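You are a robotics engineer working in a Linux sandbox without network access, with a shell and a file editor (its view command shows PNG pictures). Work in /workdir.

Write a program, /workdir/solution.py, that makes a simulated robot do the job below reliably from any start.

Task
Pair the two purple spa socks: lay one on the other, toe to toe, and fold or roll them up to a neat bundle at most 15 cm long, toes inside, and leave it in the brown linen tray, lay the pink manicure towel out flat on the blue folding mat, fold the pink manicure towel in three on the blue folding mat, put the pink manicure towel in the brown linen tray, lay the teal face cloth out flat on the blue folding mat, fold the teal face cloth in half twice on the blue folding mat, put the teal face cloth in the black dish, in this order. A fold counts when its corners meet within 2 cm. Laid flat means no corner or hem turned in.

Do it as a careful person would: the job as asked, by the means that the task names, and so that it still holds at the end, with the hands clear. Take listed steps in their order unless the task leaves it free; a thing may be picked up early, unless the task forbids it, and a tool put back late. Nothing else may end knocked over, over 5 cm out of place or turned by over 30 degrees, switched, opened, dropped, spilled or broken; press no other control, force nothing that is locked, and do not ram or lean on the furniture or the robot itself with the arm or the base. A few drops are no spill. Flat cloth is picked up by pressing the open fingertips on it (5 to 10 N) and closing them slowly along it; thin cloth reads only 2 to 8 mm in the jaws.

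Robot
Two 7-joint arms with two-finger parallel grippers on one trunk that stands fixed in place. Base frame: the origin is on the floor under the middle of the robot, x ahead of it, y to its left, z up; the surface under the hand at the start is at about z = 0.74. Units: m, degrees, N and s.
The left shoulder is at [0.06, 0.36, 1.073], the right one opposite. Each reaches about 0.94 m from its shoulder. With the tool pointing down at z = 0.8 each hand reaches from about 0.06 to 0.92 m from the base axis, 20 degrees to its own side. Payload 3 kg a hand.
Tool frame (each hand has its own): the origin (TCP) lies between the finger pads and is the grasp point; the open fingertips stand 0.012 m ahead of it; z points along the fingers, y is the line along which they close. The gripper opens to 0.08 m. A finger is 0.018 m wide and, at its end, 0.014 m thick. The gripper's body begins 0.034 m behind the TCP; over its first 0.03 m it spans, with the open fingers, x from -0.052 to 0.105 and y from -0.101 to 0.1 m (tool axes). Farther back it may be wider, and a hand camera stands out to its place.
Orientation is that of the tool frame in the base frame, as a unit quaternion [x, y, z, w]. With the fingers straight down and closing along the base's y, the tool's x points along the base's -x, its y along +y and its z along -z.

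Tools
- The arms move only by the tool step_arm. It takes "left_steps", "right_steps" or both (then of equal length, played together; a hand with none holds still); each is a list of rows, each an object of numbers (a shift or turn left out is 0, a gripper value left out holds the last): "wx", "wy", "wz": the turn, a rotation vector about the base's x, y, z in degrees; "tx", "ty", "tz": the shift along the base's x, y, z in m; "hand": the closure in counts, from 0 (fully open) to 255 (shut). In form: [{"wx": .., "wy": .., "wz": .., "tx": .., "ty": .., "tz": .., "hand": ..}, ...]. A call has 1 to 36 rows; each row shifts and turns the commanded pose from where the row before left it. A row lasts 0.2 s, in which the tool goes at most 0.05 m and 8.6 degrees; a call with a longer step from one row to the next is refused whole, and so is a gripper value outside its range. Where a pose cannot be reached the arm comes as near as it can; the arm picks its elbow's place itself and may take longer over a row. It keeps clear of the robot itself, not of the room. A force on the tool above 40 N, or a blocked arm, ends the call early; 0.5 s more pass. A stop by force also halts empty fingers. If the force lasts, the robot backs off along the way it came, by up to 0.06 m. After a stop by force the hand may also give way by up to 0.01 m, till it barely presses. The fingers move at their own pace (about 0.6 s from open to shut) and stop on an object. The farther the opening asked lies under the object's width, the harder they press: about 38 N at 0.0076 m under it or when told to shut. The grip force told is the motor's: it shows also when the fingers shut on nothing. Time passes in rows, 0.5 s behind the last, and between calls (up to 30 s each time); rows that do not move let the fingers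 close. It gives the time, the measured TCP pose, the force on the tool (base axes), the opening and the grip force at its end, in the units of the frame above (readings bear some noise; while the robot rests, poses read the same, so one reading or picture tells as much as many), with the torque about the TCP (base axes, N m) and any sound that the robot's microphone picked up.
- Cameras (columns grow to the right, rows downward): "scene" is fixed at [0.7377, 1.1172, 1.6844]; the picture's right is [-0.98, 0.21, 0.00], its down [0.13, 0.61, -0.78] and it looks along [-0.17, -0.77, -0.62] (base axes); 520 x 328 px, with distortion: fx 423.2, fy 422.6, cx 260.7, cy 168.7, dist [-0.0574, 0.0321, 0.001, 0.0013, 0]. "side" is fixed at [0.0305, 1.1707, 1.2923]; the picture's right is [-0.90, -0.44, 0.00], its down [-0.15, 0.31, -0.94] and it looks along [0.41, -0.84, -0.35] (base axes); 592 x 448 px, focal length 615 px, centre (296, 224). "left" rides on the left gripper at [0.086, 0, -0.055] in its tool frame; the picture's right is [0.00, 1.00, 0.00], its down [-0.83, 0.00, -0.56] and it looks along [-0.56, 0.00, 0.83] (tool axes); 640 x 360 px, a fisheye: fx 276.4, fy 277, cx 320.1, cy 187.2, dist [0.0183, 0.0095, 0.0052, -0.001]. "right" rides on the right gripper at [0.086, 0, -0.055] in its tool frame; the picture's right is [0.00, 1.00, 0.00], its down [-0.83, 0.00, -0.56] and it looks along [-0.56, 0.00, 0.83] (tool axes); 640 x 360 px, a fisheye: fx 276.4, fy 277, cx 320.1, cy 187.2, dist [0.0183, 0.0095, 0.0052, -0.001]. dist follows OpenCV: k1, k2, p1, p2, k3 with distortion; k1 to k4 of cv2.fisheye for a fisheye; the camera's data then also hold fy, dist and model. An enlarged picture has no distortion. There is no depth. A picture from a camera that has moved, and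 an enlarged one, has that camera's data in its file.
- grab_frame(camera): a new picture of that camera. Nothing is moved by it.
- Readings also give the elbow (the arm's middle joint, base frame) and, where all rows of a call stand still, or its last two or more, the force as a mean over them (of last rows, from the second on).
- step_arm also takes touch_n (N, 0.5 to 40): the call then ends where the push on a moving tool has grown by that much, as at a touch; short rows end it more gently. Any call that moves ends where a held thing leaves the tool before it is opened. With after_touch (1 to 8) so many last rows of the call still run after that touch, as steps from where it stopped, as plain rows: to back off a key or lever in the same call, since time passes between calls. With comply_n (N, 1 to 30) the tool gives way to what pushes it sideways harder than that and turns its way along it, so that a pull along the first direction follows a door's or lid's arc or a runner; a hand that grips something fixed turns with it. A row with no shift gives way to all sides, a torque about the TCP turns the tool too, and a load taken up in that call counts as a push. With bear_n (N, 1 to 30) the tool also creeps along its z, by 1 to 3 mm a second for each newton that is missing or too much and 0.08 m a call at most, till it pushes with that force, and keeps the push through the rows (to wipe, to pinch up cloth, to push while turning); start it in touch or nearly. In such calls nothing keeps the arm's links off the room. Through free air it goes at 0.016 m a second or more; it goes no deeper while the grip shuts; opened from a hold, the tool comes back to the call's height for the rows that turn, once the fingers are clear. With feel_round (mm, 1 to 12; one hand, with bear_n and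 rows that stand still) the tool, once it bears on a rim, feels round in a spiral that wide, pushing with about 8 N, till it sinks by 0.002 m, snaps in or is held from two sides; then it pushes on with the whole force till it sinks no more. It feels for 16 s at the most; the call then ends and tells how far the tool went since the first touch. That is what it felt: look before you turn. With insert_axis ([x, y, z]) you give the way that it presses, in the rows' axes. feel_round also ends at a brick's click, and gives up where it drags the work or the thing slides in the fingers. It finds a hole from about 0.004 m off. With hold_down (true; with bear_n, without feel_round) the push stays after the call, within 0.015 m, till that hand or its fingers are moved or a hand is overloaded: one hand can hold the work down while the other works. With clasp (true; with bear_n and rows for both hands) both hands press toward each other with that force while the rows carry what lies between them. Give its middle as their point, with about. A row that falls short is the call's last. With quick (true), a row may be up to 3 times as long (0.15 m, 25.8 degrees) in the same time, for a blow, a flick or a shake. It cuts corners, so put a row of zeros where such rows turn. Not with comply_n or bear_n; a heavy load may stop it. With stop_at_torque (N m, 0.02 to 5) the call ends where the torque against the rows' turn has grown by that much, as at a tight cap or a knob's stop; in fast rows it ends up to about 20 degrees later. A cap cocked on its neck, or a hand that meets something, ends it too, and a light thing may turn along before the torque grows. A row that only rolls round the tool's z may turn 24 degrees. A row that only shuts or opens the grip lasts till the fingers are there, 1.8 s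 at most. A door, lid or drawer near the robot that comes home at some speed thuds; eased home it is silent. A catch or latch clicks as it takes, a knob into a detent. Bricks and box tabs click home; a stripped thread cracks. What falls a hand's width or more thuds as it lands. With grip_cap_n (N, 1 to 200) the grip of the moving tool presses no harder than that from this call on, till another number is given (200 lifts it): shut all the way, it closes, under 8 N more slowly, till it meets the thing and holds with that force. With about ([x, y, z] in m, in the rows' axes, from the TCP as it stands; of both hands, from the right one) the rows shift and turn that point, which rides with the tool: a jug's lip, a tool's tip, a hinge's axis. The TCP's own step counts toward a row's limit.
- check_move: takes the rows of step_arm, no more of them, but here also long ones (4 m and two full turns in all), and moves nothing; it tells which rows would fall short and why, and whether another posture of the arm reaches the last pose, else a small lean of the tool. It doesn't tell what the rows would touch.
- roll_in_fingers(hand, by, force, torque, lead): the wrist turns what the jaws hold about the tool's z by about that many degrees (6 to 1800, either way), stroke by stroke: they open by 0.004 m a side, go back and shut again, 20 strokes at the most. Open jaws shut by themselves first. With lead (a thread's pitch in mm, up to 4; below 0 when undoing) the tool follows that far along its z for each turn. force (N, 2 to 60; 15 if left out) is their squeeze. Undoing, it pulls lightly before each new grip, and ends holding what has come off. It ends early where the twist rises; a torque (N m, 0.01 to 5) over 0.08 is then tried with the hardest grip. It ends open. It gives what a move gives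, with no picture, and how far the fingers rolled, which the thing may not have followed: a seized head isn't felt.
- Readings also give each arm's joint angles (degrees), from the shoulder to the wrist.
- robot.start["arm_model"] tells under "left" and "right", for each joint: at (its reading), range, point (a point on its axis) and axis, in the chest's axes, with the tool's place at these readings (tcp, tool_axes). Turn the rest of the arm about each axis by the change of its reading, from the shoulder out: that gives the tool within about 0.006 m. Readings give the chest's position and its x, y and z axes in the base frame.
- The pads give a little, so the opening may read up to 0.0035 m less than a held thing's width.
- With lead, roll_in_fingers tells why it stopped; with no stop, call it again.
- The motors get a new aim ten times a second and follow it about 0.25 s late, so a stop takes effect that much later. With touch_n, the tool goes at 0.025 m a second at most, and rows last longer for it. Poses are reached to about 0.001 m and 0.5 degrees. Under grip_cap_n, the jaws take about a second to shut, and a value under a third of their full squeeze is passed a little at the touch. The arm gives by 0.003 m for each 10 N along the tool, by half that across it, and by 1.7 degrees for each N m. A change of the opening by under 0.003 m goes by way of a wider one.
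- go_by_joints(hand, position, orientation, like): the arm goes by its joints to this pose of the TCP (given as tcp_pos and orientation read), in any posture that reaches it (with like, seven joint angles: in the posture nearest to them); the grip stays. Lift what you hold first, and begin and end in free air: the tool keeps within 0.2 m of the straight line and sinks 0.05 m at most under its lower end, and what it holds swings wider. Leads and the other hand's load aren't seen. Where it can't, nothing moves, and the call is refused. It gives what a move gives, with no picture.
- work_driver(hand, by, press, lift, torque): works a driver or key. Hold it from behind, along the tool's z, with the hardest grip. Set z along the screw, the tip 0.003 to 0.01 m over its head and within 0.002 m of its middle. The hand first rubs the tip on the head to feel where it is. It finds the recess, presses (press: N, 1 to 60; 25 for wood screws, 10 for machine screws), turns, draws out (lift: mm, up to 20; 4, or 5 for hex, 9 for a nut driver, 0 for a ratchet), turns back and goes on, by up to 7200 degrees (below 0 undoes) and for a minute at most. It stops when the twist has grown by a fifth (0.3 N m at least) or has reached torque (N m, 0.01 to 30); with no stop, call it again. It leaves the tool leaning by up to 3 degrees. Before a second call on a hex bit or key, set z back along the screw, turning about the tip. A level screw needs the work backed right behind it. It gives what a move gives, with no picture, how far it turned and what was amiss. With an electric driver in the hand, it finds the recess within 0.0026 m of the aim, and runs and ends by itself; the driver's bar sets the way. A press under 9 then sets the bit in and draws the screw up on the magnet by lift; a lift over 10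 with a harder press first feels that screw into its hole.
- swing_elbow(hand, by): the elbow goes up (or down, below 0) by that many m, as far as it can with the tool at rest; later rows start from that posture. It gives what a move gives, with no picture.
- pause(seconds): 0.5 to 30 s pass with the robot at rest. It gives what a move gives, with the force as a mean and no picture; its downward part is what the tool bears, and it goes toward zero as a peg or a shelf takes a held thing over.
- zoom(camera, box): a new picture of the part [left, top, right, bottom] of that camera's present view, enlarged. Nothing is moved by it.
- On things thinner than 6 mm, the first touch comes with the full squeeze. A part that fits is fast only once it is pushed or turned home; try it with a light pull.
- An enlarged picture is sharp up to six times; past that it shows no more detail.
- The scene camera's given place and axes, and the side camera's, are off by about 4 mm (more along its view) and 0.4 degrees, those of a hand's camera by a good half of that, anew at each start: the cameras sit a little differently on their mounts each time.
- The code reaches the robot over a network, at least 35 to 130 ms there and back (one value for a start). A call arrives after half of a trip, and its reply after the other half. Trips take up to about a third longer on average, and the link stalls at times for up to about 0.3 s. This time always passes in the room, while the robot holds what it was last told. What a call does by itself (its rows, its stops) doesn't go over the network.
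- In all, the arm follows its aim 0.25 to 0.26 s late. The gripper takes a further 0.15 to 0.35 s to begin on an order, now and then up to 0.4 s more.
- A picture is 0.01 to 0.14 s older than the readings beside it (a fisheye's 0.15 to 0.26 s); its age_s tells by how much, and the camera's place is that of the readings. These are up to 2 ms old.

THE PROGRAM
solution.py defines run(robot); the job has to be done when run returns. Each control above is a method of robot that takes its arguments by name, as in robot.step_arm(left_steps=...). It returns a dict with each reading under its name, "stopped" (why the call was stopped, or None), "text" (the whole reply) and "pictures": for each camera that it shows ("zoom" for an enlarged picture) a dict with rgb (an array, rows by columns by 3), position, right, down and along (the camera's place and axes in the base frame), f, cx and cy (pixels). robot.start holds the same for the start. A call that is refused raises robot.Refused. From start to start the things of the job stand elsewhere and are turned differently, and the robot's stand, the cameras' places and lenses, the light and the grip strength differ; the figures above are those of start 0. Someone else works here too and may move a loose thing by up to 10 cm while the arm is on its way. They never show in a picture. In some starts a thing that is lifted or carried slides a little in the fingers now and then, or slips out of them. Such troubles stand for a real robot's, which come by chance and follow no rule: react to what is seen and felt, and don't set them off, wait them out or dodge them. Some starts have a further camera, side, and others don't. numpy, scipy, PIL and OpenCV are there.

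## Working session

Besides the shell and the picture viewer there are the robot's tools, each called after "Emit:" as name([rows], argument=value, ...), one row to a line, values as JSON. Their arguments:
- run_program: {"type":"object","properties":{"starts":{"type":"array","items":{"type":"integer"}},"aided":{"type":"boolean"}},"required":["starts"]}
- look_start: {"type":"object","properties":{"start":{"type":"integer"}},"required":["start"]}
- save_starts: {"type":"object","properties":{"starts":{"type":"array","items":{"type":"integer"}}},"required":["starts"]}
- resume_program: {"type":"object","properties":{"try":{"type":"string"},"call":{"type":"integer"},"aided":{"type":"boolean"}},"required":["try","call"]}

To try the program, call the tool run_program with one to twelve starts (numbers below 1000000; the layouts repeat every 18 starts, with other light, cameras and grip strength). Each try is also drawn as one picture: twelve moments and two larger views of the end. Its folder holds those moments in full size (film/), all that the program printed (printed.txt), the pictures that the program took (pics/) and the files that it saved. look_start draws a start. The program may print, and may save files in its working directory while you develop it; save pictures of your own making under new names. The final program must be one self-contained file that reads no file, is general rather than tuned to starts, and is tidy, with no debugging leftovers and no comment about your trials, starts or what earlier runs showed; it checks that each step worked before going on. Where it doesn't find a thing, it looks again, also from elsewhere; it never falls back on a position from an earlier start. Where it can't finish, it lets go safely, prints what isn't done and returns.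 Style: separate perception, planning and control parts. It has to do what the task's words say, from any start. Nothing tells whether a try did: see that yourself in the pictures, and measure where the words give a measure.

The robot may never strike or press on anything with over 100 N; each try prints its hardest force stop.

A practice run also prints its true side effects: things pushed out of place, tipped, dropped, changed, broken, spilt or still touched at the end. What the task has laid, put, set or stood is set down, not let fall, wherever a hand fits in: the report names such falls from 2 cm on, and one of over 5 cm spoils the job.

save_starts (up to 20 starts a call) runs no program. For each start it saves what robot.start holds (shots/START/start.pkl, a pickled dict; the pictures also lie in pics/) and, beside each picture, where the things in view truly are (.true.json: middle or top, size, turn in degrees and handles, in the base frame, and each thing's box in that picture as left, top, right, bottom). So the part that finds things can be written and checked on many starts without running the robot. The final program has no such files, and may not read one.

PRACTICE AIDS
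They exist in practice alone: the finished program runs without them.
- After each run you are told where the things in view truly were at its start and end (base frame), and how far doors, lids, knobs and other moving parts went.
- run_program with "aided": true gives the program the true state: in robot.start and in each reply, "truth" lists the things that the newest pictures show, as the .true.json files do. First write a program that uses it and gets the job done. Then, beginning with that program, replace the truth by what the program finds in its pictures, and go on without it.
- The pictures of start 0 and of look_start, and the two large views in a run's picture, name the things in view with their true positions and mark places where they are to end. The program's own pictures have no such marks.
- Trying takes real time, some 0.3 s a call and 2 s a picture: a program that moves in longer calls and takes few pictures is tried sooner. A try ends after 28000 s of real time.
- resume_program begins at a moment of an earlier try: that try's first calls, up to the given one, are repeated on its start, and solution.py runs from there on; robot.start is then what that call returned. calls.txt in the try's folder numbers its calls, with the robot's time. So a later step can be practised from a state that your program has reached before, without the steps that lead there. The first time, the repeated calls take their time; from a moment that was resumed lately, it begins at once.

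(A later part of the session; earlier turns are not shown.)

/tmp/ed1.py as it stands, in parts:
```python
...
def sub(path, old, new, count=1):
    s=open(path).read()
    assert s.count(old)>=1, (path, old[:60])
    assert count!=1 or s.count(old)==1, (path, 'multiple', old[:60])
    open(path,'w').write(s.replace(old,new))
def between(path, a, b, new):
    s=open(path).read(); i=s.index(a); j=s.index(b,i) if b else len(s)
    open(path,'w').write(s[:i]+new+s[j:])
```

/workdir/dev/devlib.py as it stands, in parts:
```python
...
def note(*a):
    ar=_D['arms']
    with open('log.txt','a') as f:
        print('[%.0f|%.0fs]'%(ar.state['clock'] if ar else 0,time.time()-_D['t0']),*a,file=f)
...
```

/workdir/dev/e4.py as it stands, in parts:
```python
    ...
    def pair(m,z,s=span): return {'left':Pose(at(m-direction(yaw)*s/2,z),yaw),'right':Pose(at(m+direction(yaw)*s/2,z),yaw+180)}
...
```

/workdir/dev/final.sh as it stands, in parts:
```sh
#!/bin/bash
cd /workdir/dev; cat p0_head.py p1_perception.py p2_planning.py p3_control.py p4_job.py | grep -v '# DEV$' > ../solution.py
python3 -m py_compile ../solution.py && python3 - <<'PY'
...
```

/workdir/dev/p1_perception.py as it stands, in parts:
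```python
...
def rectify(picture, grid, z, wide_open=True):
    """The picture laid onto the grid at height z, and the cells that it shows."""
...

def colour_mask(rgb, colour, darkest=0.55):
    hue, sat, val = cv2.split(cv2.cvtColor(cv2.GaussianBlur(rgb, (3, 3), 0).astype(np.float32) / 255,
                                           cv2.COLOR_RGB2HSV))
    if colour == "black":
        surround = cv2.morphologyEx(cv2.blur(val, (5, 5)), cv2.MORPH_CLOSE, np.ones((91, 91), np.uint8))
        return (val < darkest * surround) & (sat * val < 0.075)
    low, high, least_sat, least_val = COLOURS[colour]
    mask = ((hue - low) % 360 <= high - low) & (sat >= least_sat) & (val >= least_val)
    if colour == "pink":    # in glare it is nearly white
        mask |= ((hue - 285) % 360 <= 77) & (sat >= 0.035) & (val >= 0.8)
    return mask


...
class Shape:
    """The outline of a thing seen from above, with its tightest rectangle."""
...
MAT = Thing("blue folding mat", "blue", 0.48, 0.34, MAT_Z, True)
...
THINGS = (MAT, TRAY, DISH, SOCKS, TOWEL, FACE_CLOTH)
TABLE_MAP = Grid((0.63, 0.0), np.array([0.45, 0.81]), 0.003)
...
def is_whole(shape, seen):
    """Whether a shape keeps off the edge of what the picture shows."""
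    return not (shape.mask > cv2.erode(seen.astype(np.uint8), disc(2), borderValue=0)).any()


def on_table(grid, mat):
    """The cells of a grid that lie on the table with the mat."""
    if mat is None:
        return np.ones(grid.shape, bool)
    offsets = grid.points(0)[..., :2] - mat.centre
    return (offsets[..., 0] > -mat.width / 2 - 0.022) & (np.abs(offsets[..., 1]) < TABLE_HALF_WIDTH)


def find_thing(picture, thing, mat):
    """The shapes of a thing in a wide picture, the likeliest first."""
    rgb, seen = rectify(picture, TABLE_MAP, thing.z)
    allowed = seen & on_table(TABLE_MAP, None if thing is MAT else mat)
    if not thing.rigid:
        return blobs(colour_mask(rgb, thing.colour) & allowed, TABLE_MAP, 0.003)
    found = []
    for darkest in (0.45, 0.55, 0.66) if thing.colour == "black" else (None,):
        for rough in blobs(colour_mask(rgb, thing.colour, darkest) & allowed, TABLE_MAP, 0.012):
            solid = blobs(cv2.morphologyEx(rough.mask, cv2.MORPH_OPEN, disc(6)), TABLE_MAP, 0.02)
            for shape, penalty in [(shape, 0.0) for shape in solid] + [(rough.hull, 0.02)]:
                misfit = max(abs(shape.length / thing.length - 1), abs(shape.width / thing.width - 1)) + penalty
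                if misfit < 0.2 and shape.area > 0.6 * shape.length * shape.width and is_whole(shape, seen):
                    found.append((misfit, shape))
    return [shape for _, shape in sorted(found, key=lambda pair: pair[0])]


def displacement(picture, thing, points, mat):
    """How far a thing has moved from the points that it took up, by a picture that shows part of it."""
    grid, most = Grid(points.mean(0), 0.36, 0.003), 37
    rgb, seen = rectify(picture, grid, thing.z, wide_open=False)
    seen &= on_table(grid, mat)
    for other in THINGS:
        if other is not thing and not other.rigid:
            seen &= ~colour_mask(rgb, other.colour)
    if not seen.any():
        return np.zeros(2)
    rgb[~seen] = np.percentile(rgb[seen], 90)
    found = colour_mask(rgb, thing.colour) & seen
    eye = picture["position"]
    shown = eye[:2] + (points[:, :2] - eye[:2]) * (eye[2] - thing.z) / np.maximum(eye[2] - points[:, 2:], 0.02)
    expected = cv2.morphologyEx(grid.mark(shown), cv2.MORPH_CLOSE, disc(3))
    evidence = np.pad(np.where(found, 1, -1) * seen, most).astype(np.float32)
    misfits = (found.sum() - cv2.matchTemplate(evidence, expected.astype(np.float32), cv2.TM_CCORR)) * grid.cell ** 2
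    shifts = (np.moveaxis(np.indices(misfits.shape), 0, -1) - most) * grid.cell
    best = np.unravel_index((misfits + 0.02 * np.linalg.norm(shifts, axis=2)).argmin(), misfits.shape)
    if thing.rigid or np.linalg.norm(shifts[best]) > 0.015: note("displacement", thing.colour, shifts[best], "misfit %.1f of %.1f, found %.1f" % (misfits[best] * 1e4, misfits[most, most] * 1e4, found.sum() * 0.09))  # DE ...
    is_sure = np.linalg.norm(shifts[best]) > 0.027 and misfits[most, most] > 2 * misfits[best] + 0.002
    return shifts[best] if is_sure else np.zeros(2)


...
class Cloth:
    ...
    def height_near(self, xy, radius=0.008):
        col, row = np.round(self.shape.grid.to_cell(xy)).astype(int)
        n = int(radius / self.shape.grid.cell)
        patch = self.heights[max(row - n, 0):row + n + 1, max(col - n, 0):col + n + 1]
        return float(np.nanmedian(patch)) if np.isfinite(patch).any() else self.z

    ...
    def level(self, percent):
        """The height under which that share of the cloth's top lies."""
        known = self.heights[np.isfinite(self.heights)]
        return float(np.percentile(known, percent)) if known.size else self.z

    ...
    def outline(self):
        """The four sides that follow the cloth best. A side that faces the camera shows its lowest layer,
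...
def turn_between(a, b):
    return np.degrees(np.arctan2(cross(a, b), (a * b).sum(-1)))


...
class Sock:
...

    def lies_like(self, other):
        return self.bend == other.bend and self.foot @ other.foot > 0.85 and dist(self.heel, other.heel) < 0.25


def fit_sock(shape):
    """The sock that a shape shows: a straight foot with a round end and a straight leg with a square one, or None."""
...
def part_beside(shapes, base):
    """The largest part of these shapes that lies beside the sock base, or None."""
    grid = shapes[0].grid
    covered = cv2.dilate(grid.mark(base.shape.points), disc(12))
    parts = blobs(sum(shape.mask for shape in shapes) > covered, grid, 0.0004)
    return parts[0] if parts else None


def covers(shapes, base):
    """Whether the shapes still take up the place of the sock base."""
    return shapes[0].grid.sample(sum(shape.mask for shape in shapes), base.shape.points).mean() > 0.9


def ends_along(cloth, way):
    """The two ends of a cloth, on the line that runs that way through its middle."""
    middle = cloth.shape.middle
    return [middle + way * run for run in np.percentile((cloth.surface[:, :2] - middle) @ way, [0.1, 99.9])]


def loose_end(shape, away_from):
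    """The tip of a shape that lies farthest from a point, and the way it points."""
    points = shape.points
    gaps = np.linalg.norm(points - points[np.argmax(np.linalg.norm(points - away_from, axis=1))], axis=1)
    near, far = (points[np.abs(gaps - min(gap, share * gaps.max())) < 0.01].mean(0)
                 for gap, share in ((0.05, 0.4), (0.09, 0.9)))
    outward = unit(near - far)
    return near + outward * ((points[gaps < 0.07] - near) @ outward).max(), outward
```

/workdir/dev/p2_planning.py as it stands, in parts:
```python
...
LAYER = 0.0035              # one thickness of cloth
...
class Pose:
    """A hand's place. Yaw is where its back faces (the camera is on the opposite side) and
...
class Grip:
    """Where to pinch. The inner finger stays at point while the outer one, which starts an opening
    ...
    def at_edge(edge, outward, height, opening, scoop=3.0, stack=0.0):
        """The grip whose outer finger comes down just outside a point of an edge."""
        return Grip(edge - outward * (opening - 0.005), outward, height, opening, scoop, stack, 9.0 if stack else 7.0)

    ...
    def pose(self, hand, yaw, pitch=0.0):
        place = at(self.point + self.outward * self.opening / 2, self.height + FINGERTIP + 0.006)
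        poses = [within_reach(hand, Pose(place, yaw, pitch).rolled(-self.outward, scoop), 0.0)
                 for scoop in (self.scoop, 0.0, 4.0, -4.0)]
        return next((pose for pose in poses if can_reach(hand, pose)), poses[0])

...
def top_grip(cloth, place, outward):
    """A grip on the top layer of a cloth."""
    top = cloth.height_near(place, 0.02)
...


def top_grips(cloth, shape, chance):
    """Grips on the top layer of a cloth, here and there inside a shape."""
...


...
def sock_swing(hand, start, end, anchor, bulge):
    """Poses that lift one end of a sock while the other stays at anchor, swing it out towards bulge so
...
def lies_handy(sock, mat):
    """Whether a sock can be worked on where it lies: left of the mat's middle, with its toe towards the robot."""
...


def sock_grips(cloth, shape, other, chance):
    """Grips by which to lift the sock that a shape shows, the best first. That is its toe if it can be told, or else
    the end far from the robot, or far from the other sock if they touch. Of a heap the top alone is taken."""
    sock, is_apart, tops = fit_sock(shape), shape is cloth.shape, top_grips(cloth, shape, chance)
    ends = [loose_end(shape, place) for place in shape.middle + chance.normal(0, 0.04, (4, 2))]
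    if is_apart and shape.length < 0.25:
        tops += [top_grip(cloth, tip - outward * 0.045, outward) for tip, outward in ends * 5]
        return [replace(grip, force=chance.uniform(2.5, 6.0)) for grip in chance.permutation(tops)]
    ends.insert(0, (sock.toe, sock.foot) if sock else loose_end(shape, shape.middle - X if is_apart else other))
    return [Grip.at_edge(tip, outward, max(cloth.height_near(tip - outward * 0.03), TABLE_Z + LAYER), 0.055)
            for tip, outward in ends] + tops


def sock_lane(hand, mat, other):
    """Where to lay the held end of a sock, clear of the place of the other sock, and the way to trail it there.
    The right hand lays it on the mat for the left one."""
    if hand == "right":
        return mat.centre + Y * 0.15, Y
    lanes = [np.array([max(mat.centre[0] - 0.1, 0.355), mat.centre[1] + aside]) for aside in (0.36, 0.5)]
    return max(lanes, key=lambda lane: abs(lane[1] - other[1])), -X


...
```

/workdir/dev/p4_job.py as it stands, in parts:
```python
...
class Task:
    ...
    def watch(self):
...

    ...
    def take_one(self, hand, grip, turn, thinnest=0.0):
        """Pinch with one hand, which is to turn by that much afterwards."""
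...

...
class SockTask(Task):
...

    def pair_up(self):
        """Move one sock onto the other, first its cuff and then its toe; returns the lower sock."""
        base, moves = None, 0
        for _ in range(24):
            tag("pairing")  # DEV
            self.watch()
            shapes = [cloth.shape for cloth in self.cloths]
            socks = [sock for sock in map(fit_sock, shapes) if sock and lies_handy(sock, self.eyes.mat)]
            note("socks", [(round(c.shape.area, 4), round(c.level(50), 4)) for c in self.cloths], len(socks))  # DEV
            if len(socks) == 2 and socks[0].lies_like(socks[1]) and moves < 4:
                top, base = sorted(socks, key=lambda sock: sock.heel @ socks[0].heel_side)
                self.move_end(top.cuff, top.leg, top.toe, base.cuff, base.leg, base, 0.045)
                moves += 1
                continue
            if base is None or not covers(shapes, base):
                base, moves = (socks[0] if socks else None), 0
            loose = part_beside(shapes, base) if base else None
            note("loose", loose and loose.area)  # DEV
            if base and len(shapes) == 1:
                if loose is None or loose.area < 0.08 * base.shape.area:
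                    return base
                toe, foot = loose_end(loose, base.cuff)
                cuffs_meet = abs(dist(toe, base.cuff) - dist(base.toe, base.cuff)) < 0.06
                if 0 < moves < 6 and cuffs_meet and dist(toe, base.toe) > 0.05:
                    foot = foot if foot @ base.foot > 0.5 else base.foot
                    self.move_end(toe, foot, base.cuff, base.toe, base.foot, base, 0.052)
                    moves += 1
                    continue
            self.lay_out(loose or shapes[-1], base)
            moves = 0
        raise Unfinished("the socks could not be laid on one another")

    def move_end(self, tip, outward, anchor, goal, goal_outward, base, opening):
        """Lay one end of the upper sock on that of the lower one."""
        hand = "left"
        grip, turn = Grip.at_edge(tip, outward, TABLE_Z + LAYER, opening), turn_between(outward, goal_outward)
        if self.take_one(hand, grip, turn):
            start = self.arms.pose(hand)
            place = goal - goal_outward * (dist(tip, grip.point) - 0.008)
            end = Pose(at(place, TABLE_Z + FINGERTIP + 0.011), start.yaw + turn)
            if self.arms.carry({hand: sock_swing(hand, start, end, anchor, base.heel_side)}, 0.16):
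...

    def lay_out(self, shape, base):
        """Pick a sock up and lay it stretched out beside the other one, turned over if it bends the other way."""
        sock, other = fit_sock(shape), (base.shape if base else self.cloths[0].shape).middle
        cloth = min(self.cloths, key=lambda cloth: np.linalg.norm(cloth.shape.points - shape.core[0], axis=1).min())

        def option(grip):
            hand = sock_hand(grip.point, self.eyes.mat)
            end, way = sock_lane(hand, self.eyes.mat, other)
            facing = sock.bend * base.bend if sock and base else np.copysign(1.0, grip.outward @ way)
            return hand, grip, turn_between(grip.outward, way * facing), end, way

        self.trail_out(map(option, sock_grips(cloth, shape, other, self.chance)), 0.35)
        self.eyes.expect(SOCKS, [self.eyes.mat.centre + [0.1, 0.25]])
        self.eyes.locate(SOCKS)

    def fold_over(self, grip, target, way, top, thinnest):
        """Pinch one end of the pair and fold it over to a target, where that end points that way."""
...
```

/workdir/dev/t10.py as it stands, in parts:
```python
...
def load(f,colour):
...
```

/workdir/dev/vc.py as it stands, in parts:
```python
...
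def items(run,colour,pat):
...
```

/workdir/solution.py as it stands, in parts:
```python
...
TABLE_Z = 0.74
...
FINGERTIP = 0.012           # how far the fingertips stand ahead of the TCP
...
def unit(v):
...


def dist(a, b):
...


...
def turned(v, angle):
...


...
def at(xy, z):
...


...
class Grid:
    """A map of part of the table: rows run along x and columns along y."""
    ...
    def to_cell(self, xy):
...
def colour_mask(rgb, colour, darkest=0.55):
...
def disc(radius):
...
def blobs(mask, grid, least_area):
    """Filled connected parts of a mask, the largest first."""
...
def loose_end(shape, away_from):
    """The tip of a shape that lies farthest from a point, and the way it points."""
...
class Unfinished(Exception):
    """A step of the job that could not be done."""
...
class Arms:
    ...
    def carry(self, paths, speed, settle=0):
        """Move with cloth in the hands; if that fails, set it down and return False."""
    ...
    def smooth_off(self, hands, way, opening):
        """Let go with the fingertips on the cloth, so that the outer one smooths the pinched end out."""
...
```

View /workdir/v/a.png

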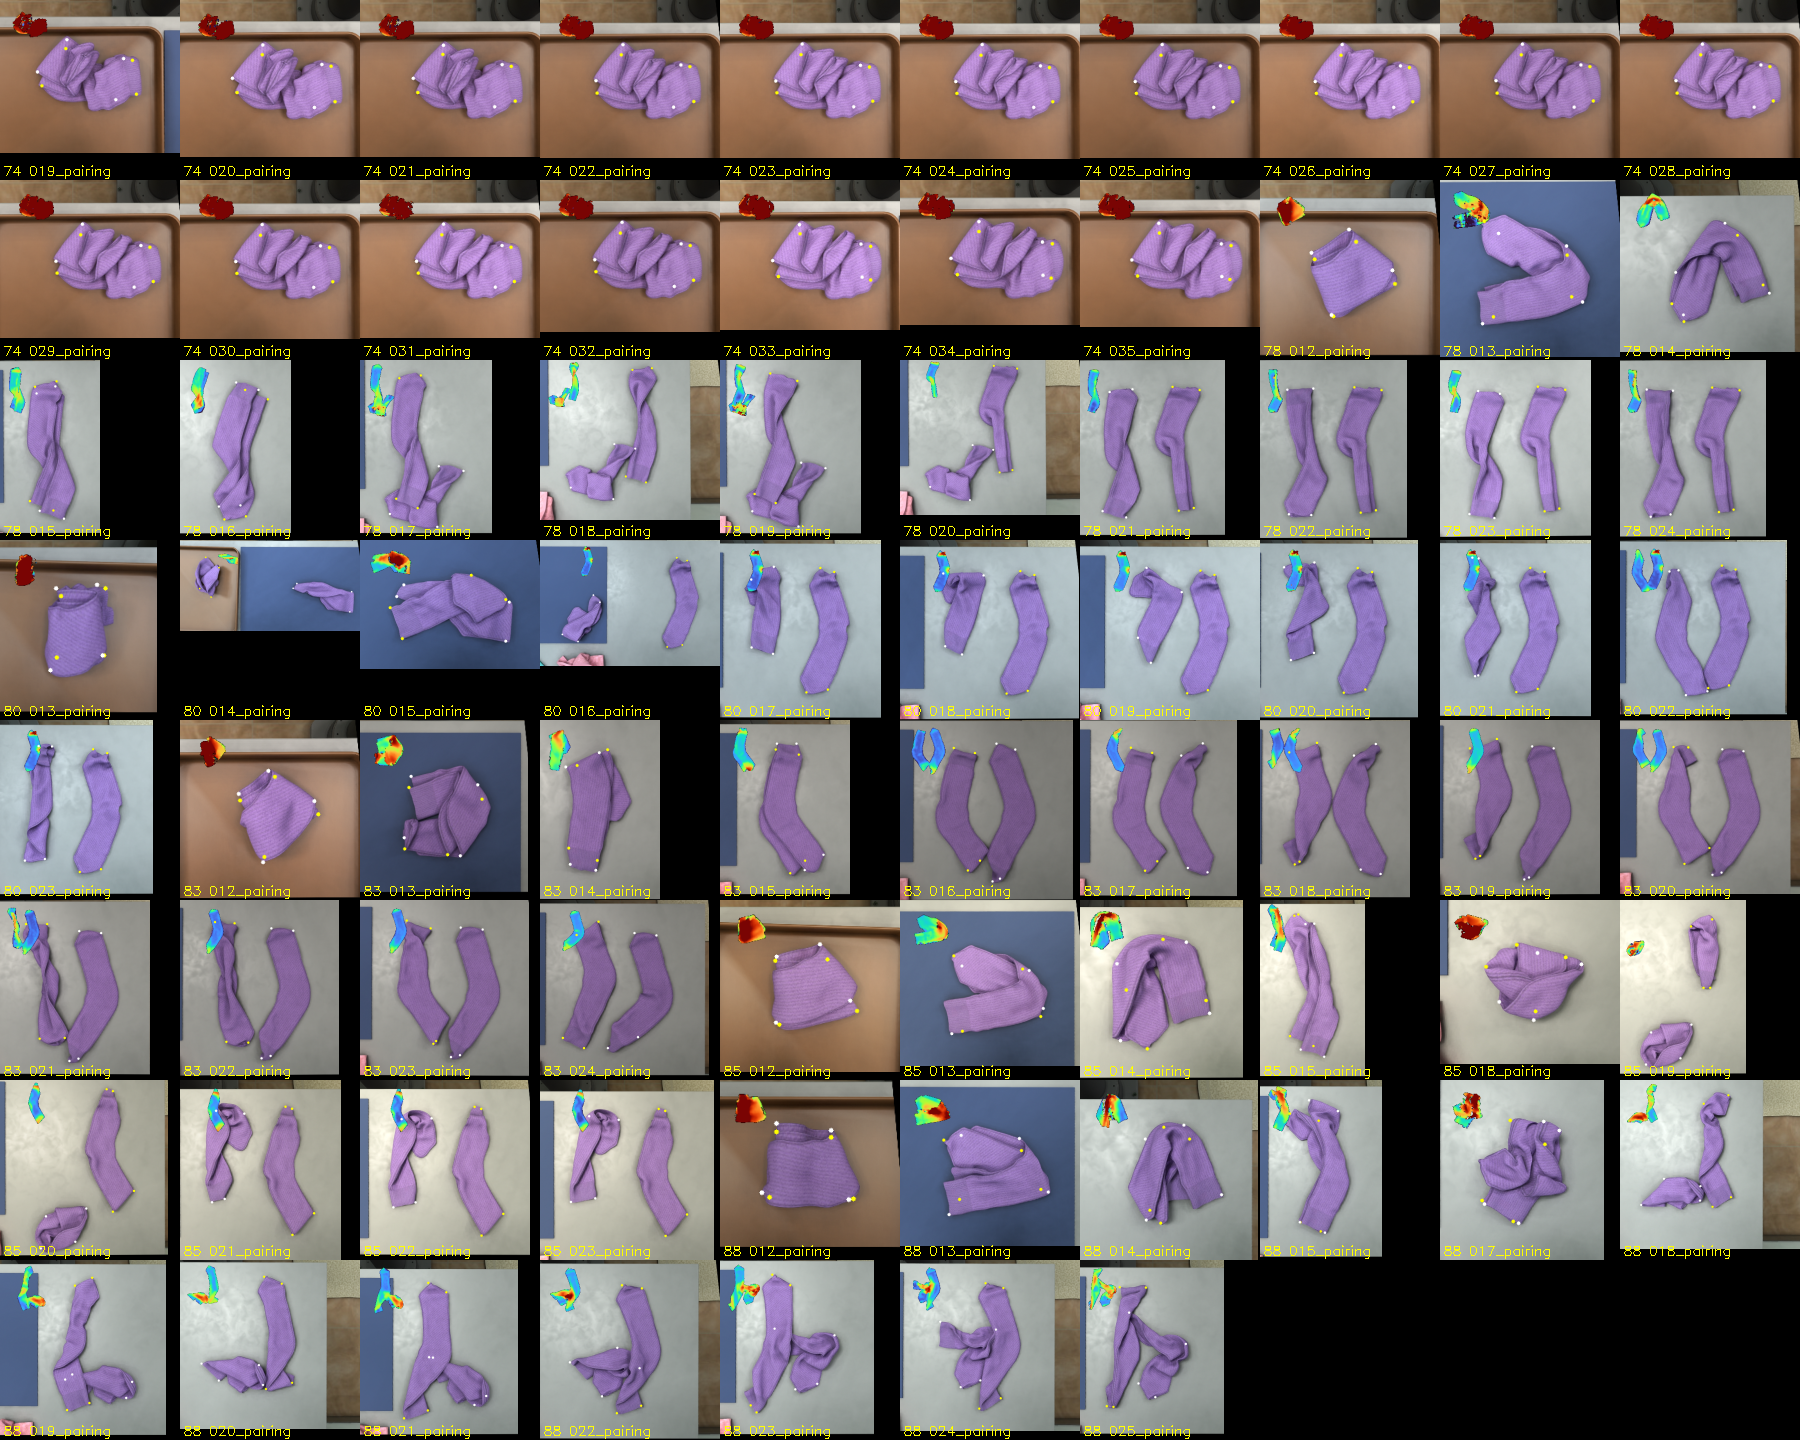

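```bash
cd /workdir; cat /tmp/ed1.py; cat > dev/t61.py <<'E'
import sys,glob,re; sys.path.insert(0,'/workdir')
from solution import *
def squareness(shape, tip, outward):
    points = shape.points[np.linalg.norm(shape.points - tip, axis=1) < 0.09]
    fits = []
    for angle in range(-24, 25, 4):
        run = (points - tip) @ turned(outward, angle)
        last, before = (np.count_nonzero(np.abs(run - run.max() + d) < 0.004) for d in (0.007, 0.035))
        fits.append((last / max(before, 1), angle, last*1e-6/0.008))
    return max(fits)
ims=[]
for f in sorted(glob.glob('/workdir/runs/02[01]_*/m*_purple_pairing.png')):
    n=int(re.search(r'm(\d+)_',f).group(1))
    if n<4 and not (n==1 and f[-27:-24] in ('72/','73/','74/')): continue
    im=cv2.imread(f); g=Grid((0,0),np.array(im.shape[:2])*0.0005,0.001)
    m=cv2.morphologyEx(colour_mask(im[...,::-1].copy(),'purple').astype(np.uint8),cv2.MORPH_CLOSE,disc(5))
    for s in blobs(m,g,0.012):
        if not(0.28<s.length<0.42 and s.area<0.032): continue
        for way in (X,-X)[:1]:
            tip,out=loose_end(s,s.middle-way); q,a,w=squareness(s,tip,out); c=g.to_cell(tip-out*0.04)
            cr=cv2.resize(cv2.getRectSubPix(im,(120,120),tuple(map(float,c))),(160,160)); cv2.putText(cr,'%.2f %d w%d L%d'%(q,a,w*1000,s.length*100),(2,155),0,0.45,(0,0,200),1); ims.append((q,cr))
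ims=[c for _,c in sorted(ims,key=lambda p:p[0])]; C=10; ims+=[ims[0]*0]*(-len(ims)%C); cv2.imwrite('/workdir/v/a.png',np.vstack([np.hstack(ims[i:i+C]) for i in range(0,len(ims),C)]))
E
python3 dev/t61.py 2>&1 | tail -5
```

```text
import re
def sub(path, old, new, count=1):
    s=open(path).read()
    assert s.count(old)>=1, (path, old[:60])
    assert count!=1 or s.count(old)==1, (path, 'multiple', old[:60])
    open(path,'w').write(s.replace(old,new))
def between(path, a, b, new):
    s=open(path).read(); i=s.index(a); j=s.index(b,i) if b else len(s)
    open(path,'w').write(s[:i]+new+s[j:])
```

View /workdir/v/a.png

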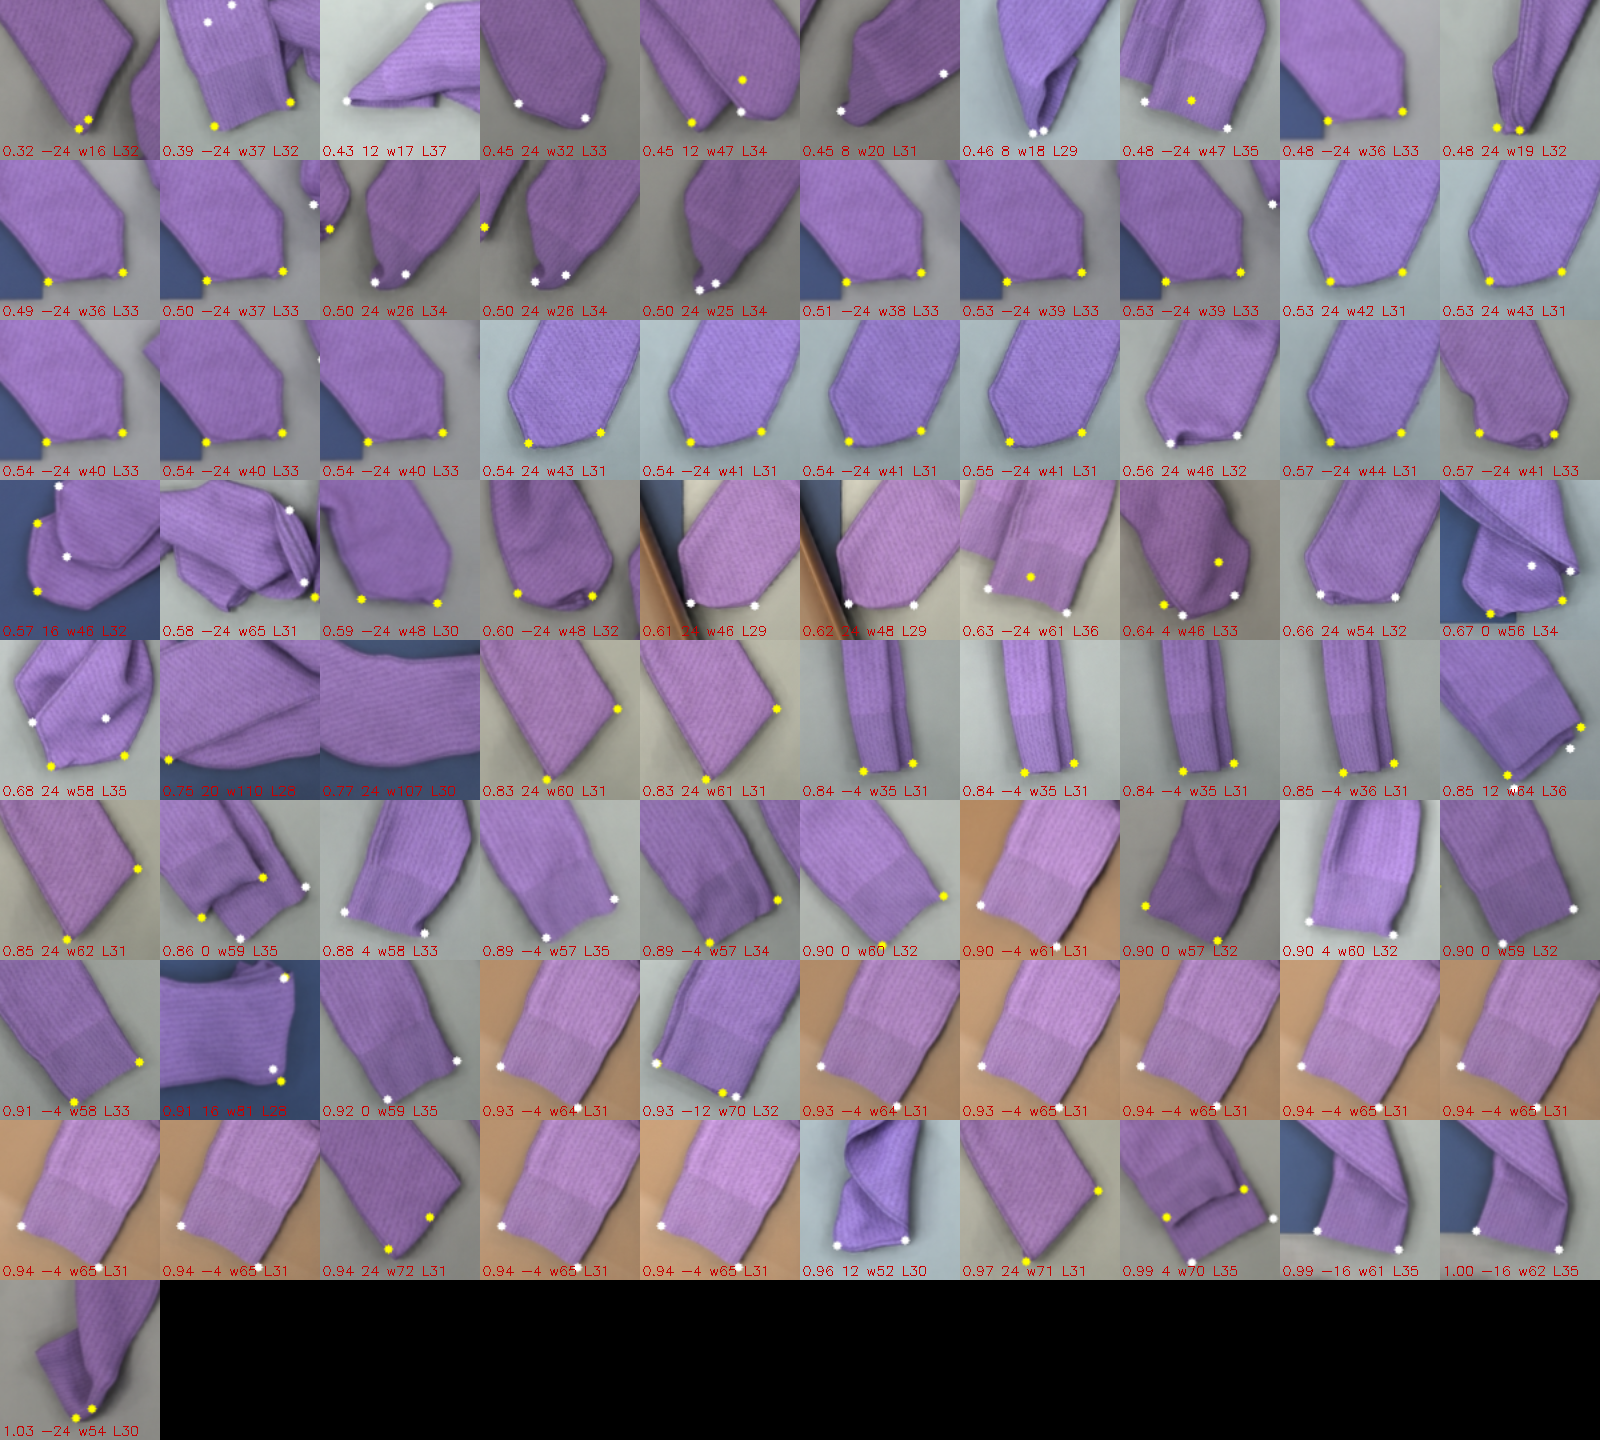

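```bash
cd /workdir/dev; cp /tmp/ed1.py ed1.py; cat > /tmp/e30.py <<'E'
import sys; sys.path.insert(0,'/tmp')
from ed1 import *
P1,P2,P4='p1_perception.py','p2_planning.py','p4_job.py'
# ---- containers
sub(P1,'def colour_mask(rgb, colour, darkest=0.55):\n','def colour_mask(rgb, colour, leniency=1.0):\n')
sub(P1,'return (val < darkest * surround) & (sat * val < 0.075)','return (val < 0.55 * leniency * surround) & (sat * val < 0.075)')
sub(P1,'(sat >= least_sat) & (val >= least_val)\n    if colour == "pink"','(sat >= least_sat / leniency ** 2) & (val >= least_val)\n    if colour == "pink"')
between(P1,'def find_thing(','def displacement(','''def find_thing(picture, thing, mat):
    """The shapes of a thing in a wide picture, the likeliest first."""
    rgb, seen = rectify(picture, TABLE_MAP, thing.z)
    allowed = seen & on_table(TABLE_MAP, None if thing is MAT else mat)
    if not thing.rigid:
        return blobs(colour_mask(rgb, thing.colour) & allowed, TABLE_MAP, 0.003)
    found, cover = [], cloth_mask(rgb) & allowed
    for leniency in (1.0, 0.82, 1.2):
        for shape, doubt in rigid_outlines(colour_mask(rgb, thing.colour, leniency) & allowed, cover):
            misfit = max(abs(shape.length / thing.length - 1), abs(shape.width / thing.width - 1)) + doubt
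            if misfit < 0.2 and shape.area > 0.6 * shape.length * shape.width and is_whole(shape, seen):
                found.append((misfit, shape))
    return [shape for _, shape in sorted(found, key=lambda pair: pair[0])]


''')
sub(P1,'def find_thing(','''def cloth_mask(rgb, but=None):
    """The cells that show any cloth of the job but this one."""
    return np.any([colour_mask(rgb, thing.colour) for thing in THINGS if not thing.rigid and thing is not but], 0)


def rigid_outlines(mask, cover):
    """The outlines that a rigid thing in a mask of the table may have, each with how doubtful it is:
    solid parts, hulls of parts, and hulls of several parts that are joined by cloth lying over them."""
    for rough in blobs(mask, TABLE_MAP, 0.012):
        for solid in blobs(cv2.morphologyEx(rough.mask, cv2.MORPH_OPEN, disc(6)), TABLE_MAP, 0.02):
            yield solid, 0.0
        yield rough.hull, 0.02
    for group in blobs(mask | (cv2.dilate(cover.astype(np.uint8), disc(2)) > 0), TABLE_MAP, 0.012):
        parts = blobs(mask & (group.mask > 0), TABLE_MAP, 0.001)
        if parts:
            yield Shape(TABLE_MAP, cv2.convexHull(np.vstack([part.contour for part in parts]))), 0.06


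def find_thing(''')
sub(P1,'''    seen &= on_table(grid, mat)
    for other in THINGS:
        if other is not thing and not other.rigid:
            seen &= ~colour_mask(rgb, other.colour)
''','''    seen &= on_table(grid, mat) & ~cloth_mask(rgb, but=thing)
''')
# ---- socks
sub(P1,'''    def lies_like(self, other):''','''    def abreast(self, point):
        """The place on the middle line, clear of the ends, that lies abreast of a point."""
        line, along = np.array([self.toe, self.heel, self.cuff]), unit(self.cuff - self.toe)
        run = np.clip(point @ along, self.toe @ along + 0.03, self.cuff @ along - 0.03)
        return np.array([np.interp(run, line @ along, column) for column in line.T])

    def lies_like(self, other):''')
sub(P1,'''def covers(shapes, base):''','''def overhang(shape, base):
    """The point of a shape that lies farthest from the sock base, and how far."""
    gaps = np.linalg.norm(shape.outline[:, None] - base.shape.outline[None, ::3], axis=2).min(1)
    return shape.outline[gaps.argmax()], gaps.max()


def covers(shapes, base):''')
sub(P1,'''    return near + outward * ((points[gaps < 0.07] - near) @ outward).max(), outward
''','''    return near + outward * ((points[gaps < 0.07] - near) @ outward).max(), outward


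def cuff_towards(shape, way):
    """The tip and the direction of that end of a stretched sock, if it is square like a cuff, or else None.
    The rest of the sock may be twisted."""
    if not 0.28 < shape.length < 0.42:
        return None
    tip, outward = loose_end(shape, shape.middle - way)
    points = shape.points[np.linalg.norm(shape.points - tip, axis=1) < 0.09]
    for slant in range(-12, 13, 4):
        run = points @ turned(outward, slant)
        last, before = (np.count_nonzero(np.abs(run - run.max() + back) < 0.004) for back in (0.007, 0.035))
        if last > 0.8 * before:
            return tip, outward
    return None


''')
between(P2,'def sock_grips(','def sock_lane(','''def sock_grips(cloth, shape, other, chance):
    """Grips by which to lift the sock that a shape shows, the best first. That is its toe if it can be told, or else
    the end far from the robot, or far from the other sock if it lies over that. Of a heap the top alone is taken."""
    sock, tops = fit_sock(shape), top_grips(cloth, shape, chance)
    is_free = shape.area > 0.9 * cloth.shape.area or (shape.length > 0.28 and shape.area > 0.016)
    ends = [loose_end(shape, place) for place in shape.middle + chance.normal(0, 0.04, (4, 2))]
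    if is_free and shape.length < 0.25:
        tops += [top_grip(cloth, tip - outward * 0.045, outward) for tip, outward in ends * 5]
        return [replace(grip, force=chance.uniform(3.5, 7.0)) for grip in chance.permutation(tops)]
    ends.insert(0, (sock.toe, sock.foot) if sock else loose_end(shape, shape.middle - X if is_free else other))
    return [Grip.at_edge(tip, outward, max(cloth.height_near(tip - outward * 0.03), TABLE_Z + LAYER), 0.055)
            for tip, outward in ends] + tops


''')
between(P4,'    def pair_up(self):','    def lay_out(self','''    def pair_up(self):
        """Move one sock onto the other, first its cuff and then its toe; returns the lower sock."""
        base = None
        for _ in range(16):
            tag("pairing")  # DEV
            self.watch()
            shapes = [cloth.shape for cloth in self.cloths]
            socks = [sock for sock in map(fit_sock, shapes) if sock and lies_handy(sock, self.eyes.mat)]
            note("socks", [(round(c.shape.area, 4), round(c.level(50), 4)) for c in self.cloths], len(socks))  # DEV
            if len(socks) == 2 and socks[0].lies_like(socks[1]):
                top, base = sorted(socks, key=lambda sock: sock.heel @ socks[0].heel_side)
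                loose, cuff = top.shape, (top.cuff, top.leg)
            else:
                if base is None or not covers(shapes, base):
                    base = socks[0] if socks else None
                if base and lie_together(shapes, base):
                    return base
                loose = base and part_beside(shapes, base)
                cuff = loose and dist(loose.middle, base.heel) < 0.25 and cuff_towards(loose, unit(base.cuff - base.toe))
            if not cuff:
                self.lay_out(loose or shapes[-1], base)
            elif self.move_end(*cuff, loose_end(loose, cuff[0])[0], base.cuff, base.leg, base, 0.045):
                if self.bring_foot_over(base):
                    return base
        raise Unfinished("the socks could not be laid on one another")

    def bring_foot_over(self, base):
        """With the cuffs together, lay toe on toe and turn in what still juts out; True if the socks are paired then."""
        toes_meet = False
        for moves_left in (4, 3, 2, 1, 0):
            tag("foot")  # DEV
            self.watch()
            shapes = [cloth.shape for cloth in self.cloths]
            if len(shapes) > 1 or not covers(shapes, base):
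                return False
            if lie_together(shapes, base) or not moves_left:
                break
            loose = part_beside(shapes, base)
            toe, foot = loose_end(loose, base.cuff)
            is_toe = abs(dist(toe, base.cuff) - dist(base.toe, base.cuff)) < 0.06
            note("loose", loose.area, overhang(loose, base), "toe", is_toe, toe - base.toe, toes_meet)  # DEV
            if is_toe and dist(toe, base.toe) > (0.08 if toes_meet else 0.05):
                foot = foot if foot @ base.foot > 0.5 else base.foot
                toes_meet = self.move_end(toe, foot, base.cuff, base.toe, base.foot, base, 0.052)
            elif is_toe or toes_meet:
                toes_meet = True
                self.turn_in(*overhang(loose, base), base)
            else:
                return False
        return lie_together(shapes, base)

    def turn_in(self, edge, width, base):
        """Fold an edge that juts out by that width over onto the lower sock."""
        target = base.abreast(edge)
        way = unit(target - edge)
        height = max(self.cloths[0].height_near(edge + way * 0.015), TABLE_Z + LAYER)
        self.fold_over(Grip.at_edge(edge, -way, height, np.clip(width, 0.03, 0.045)), target, way, TABLE_Z + 0.01, 0.0)

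    def move_end(self, tip, outward, anchor, goal, goal_outward, base, opening):
        """Lay one end of the upper sock on that of the lower one; True if the hand got there with it."""
        hand = "left"
        grip, turn = Grip.at_edge(tip, outward, TABLE_Z + LAYER, opening), turn_between(outward, goal_outward)
        if not self.take_one(hand, grip, turn):
            return False
        start = self.arms.pose(hand)
        place = goal - goal_outward * (dist(tip, grip.point) - 0.008)
        end = Pose(at(place, TABLE_Z + FINGERTIP + 0.011), start.yaw + turn)
        if not self.arms.carry({hand: sock_swing(hand, start, end, anchor, base.heel_side)}, 0.16):
            return False
        self.arms.smooth_off([hand], goal_outward, opening + 0.005)
        return True

''')
sub(P1,'''def ends_along(cloth, way):''','''def lie_together(shapes, base):
    """Whether nothing but a narrow rim or a small tip shows beside the sock base."""
    loose = part_beside(shapes, base)
    return len(shapes) == 1 and (loose is None or loose.area < 0.08 * base.shape.area or overhang(loose, base)[1] < 0.028)


def ends_along(cloth, way):''')
E
python3 /tmp/e30.py; tail -c 300 p1_perception.py; head -3 p2_planning.py; ./final.sh
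cat > t62.py <<'E'
# old and new finder on stored wide pictures, also paler
import sys,glob,pickle,importlib.util,numpy as np,cv2,time
def mod(p,n):
    s=importlib.util.spec_from_file_location(n,p); m=importlib.util.module_from_spec(s); sys.modules[n]=m; s.loader.exec_module(m); return m
O,N=mod('/workdir/dev_022/solution.py','o'),mod('/workdir/solution.py','n')
from collections import Counter
C=Counter(); D={}
for run in sorted(glob.glob('/workdir/runs/'+sys.argv[1])):
    mat=None
    for f in sorted(glob.glob(run+'/d*_wide.pkl')):
        with open(f,'rb') as h: p=pickle.load(h)
        if mat is None:
            m=O.find_thing(p,O.MAT,None); mat=m[0] if m else None
            m2=N.find_thing(p,N.MAT,None)
            if m and m2: D.setdefault('MAT',[]).append(O.dist(m[0].centre,m2[0].centre))
            if mat is None: continue
        if p['position'][1]>-0.25: continue
        for cast in (0,1):
            q=dict(p)
            if cast:
                r=p['rgb'].astype(np.float32); g=r.max(2,keepdims=True); br=cv2.dilate(O.colour_mask(p['rgb'],'brown').astype(np.uint8),O.disc(1))>0
                s=np.median(1-r.min(2)[br]/(g[...,0][br]+1e-3)); q['rgb']=np.where(br[...,None],g+(r-g)*min(1,0.225/s),r).astype(np.uint8)
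            for name in ('TRAY','DISH')[:2-cast]:
                a=O.find_thing(q,getattr(O,name),mat); b=N.find_thing(q,getattr(N,name),mat)
                C[name,cast,bool(a),bool(b)]+=1
                if not cast and name=='TRAY': ref=a
                r=a if name=='DISH' else ref
                if r and b:
                    d=O.dist(r[0].centre,b[0].centre); D.setdefault((name,cast),[]).append(d)
                    if d>0.008: print(f[-30:],name,cast,round(d,3),round(r[0].length,3),round(r[0].width,3),round(b[0].length,3),round(b[0].width,3))
                elif b: print('new only',f[-30:],name,cast,b[0].centre.round(3),round(b[0].length,3),round(b[0].width,3))
print(sorted(C.items())); print({k:(len(v),np.round(np.percentile(v,[50,95,100]),4).tolist()) for k,v in D.items()})
E
(timeout 400 python3 t62.py '019_*' > /tmp/o1 2>&1 &  timeout 400 python3 t62.py '018_*' > /tmp/o2 2>&1; wait); tail -25 /tmp/o1; tail -25 /tmp/o2
```

```text
nts - tip, axis=1) < 0.09]
    for slant in range(-12, 13, 4):
        run = points @ turned(outward, slant)
        last, before = (np.count_nonzero(np.abs(run - run.max() + back) < 0.004) for back in (0.007, 0.035))
        if last > 0.8 * before:
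            return tip, outward
    return None


# ======================================================================== planning

ROW_TIME = 0.2
undefined set()
unused {'_'}
lines 2168 long []
[(('DISH', 0, False, False), 66), (('DISH', 0, True, True), 20), (('TRAY', 0, False, False), 21), (('TRAY', 0, True, True), 65), (('TRAY', 1, False, False), 21), (('TRAY', 1, False, True), 10), (('TRAY', 1, True, True), 55)]
{'MAT': (12, [0.0015, 0.0021, 0.0021]), ('TRAY', 0): (65, [0.0002, 0.0021, 0.0021]), ('TRAY', 1): (65, [0.0002, 0.002, 0.0021]), ('DISH', 0): (20, [0.0, 0.0, 0.0])}
[(('DISH', 0, True, True), 36), (('TRAY', 0, False, False), 36), (('TRAY', 1, False, False), 36)]
{'MAT': (12, [0.0006, 0.0015, 0.0015]), ('DISH', 0): (36, [0.0, 0.0, 0.0002])}
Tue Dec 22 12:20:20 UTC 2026
```

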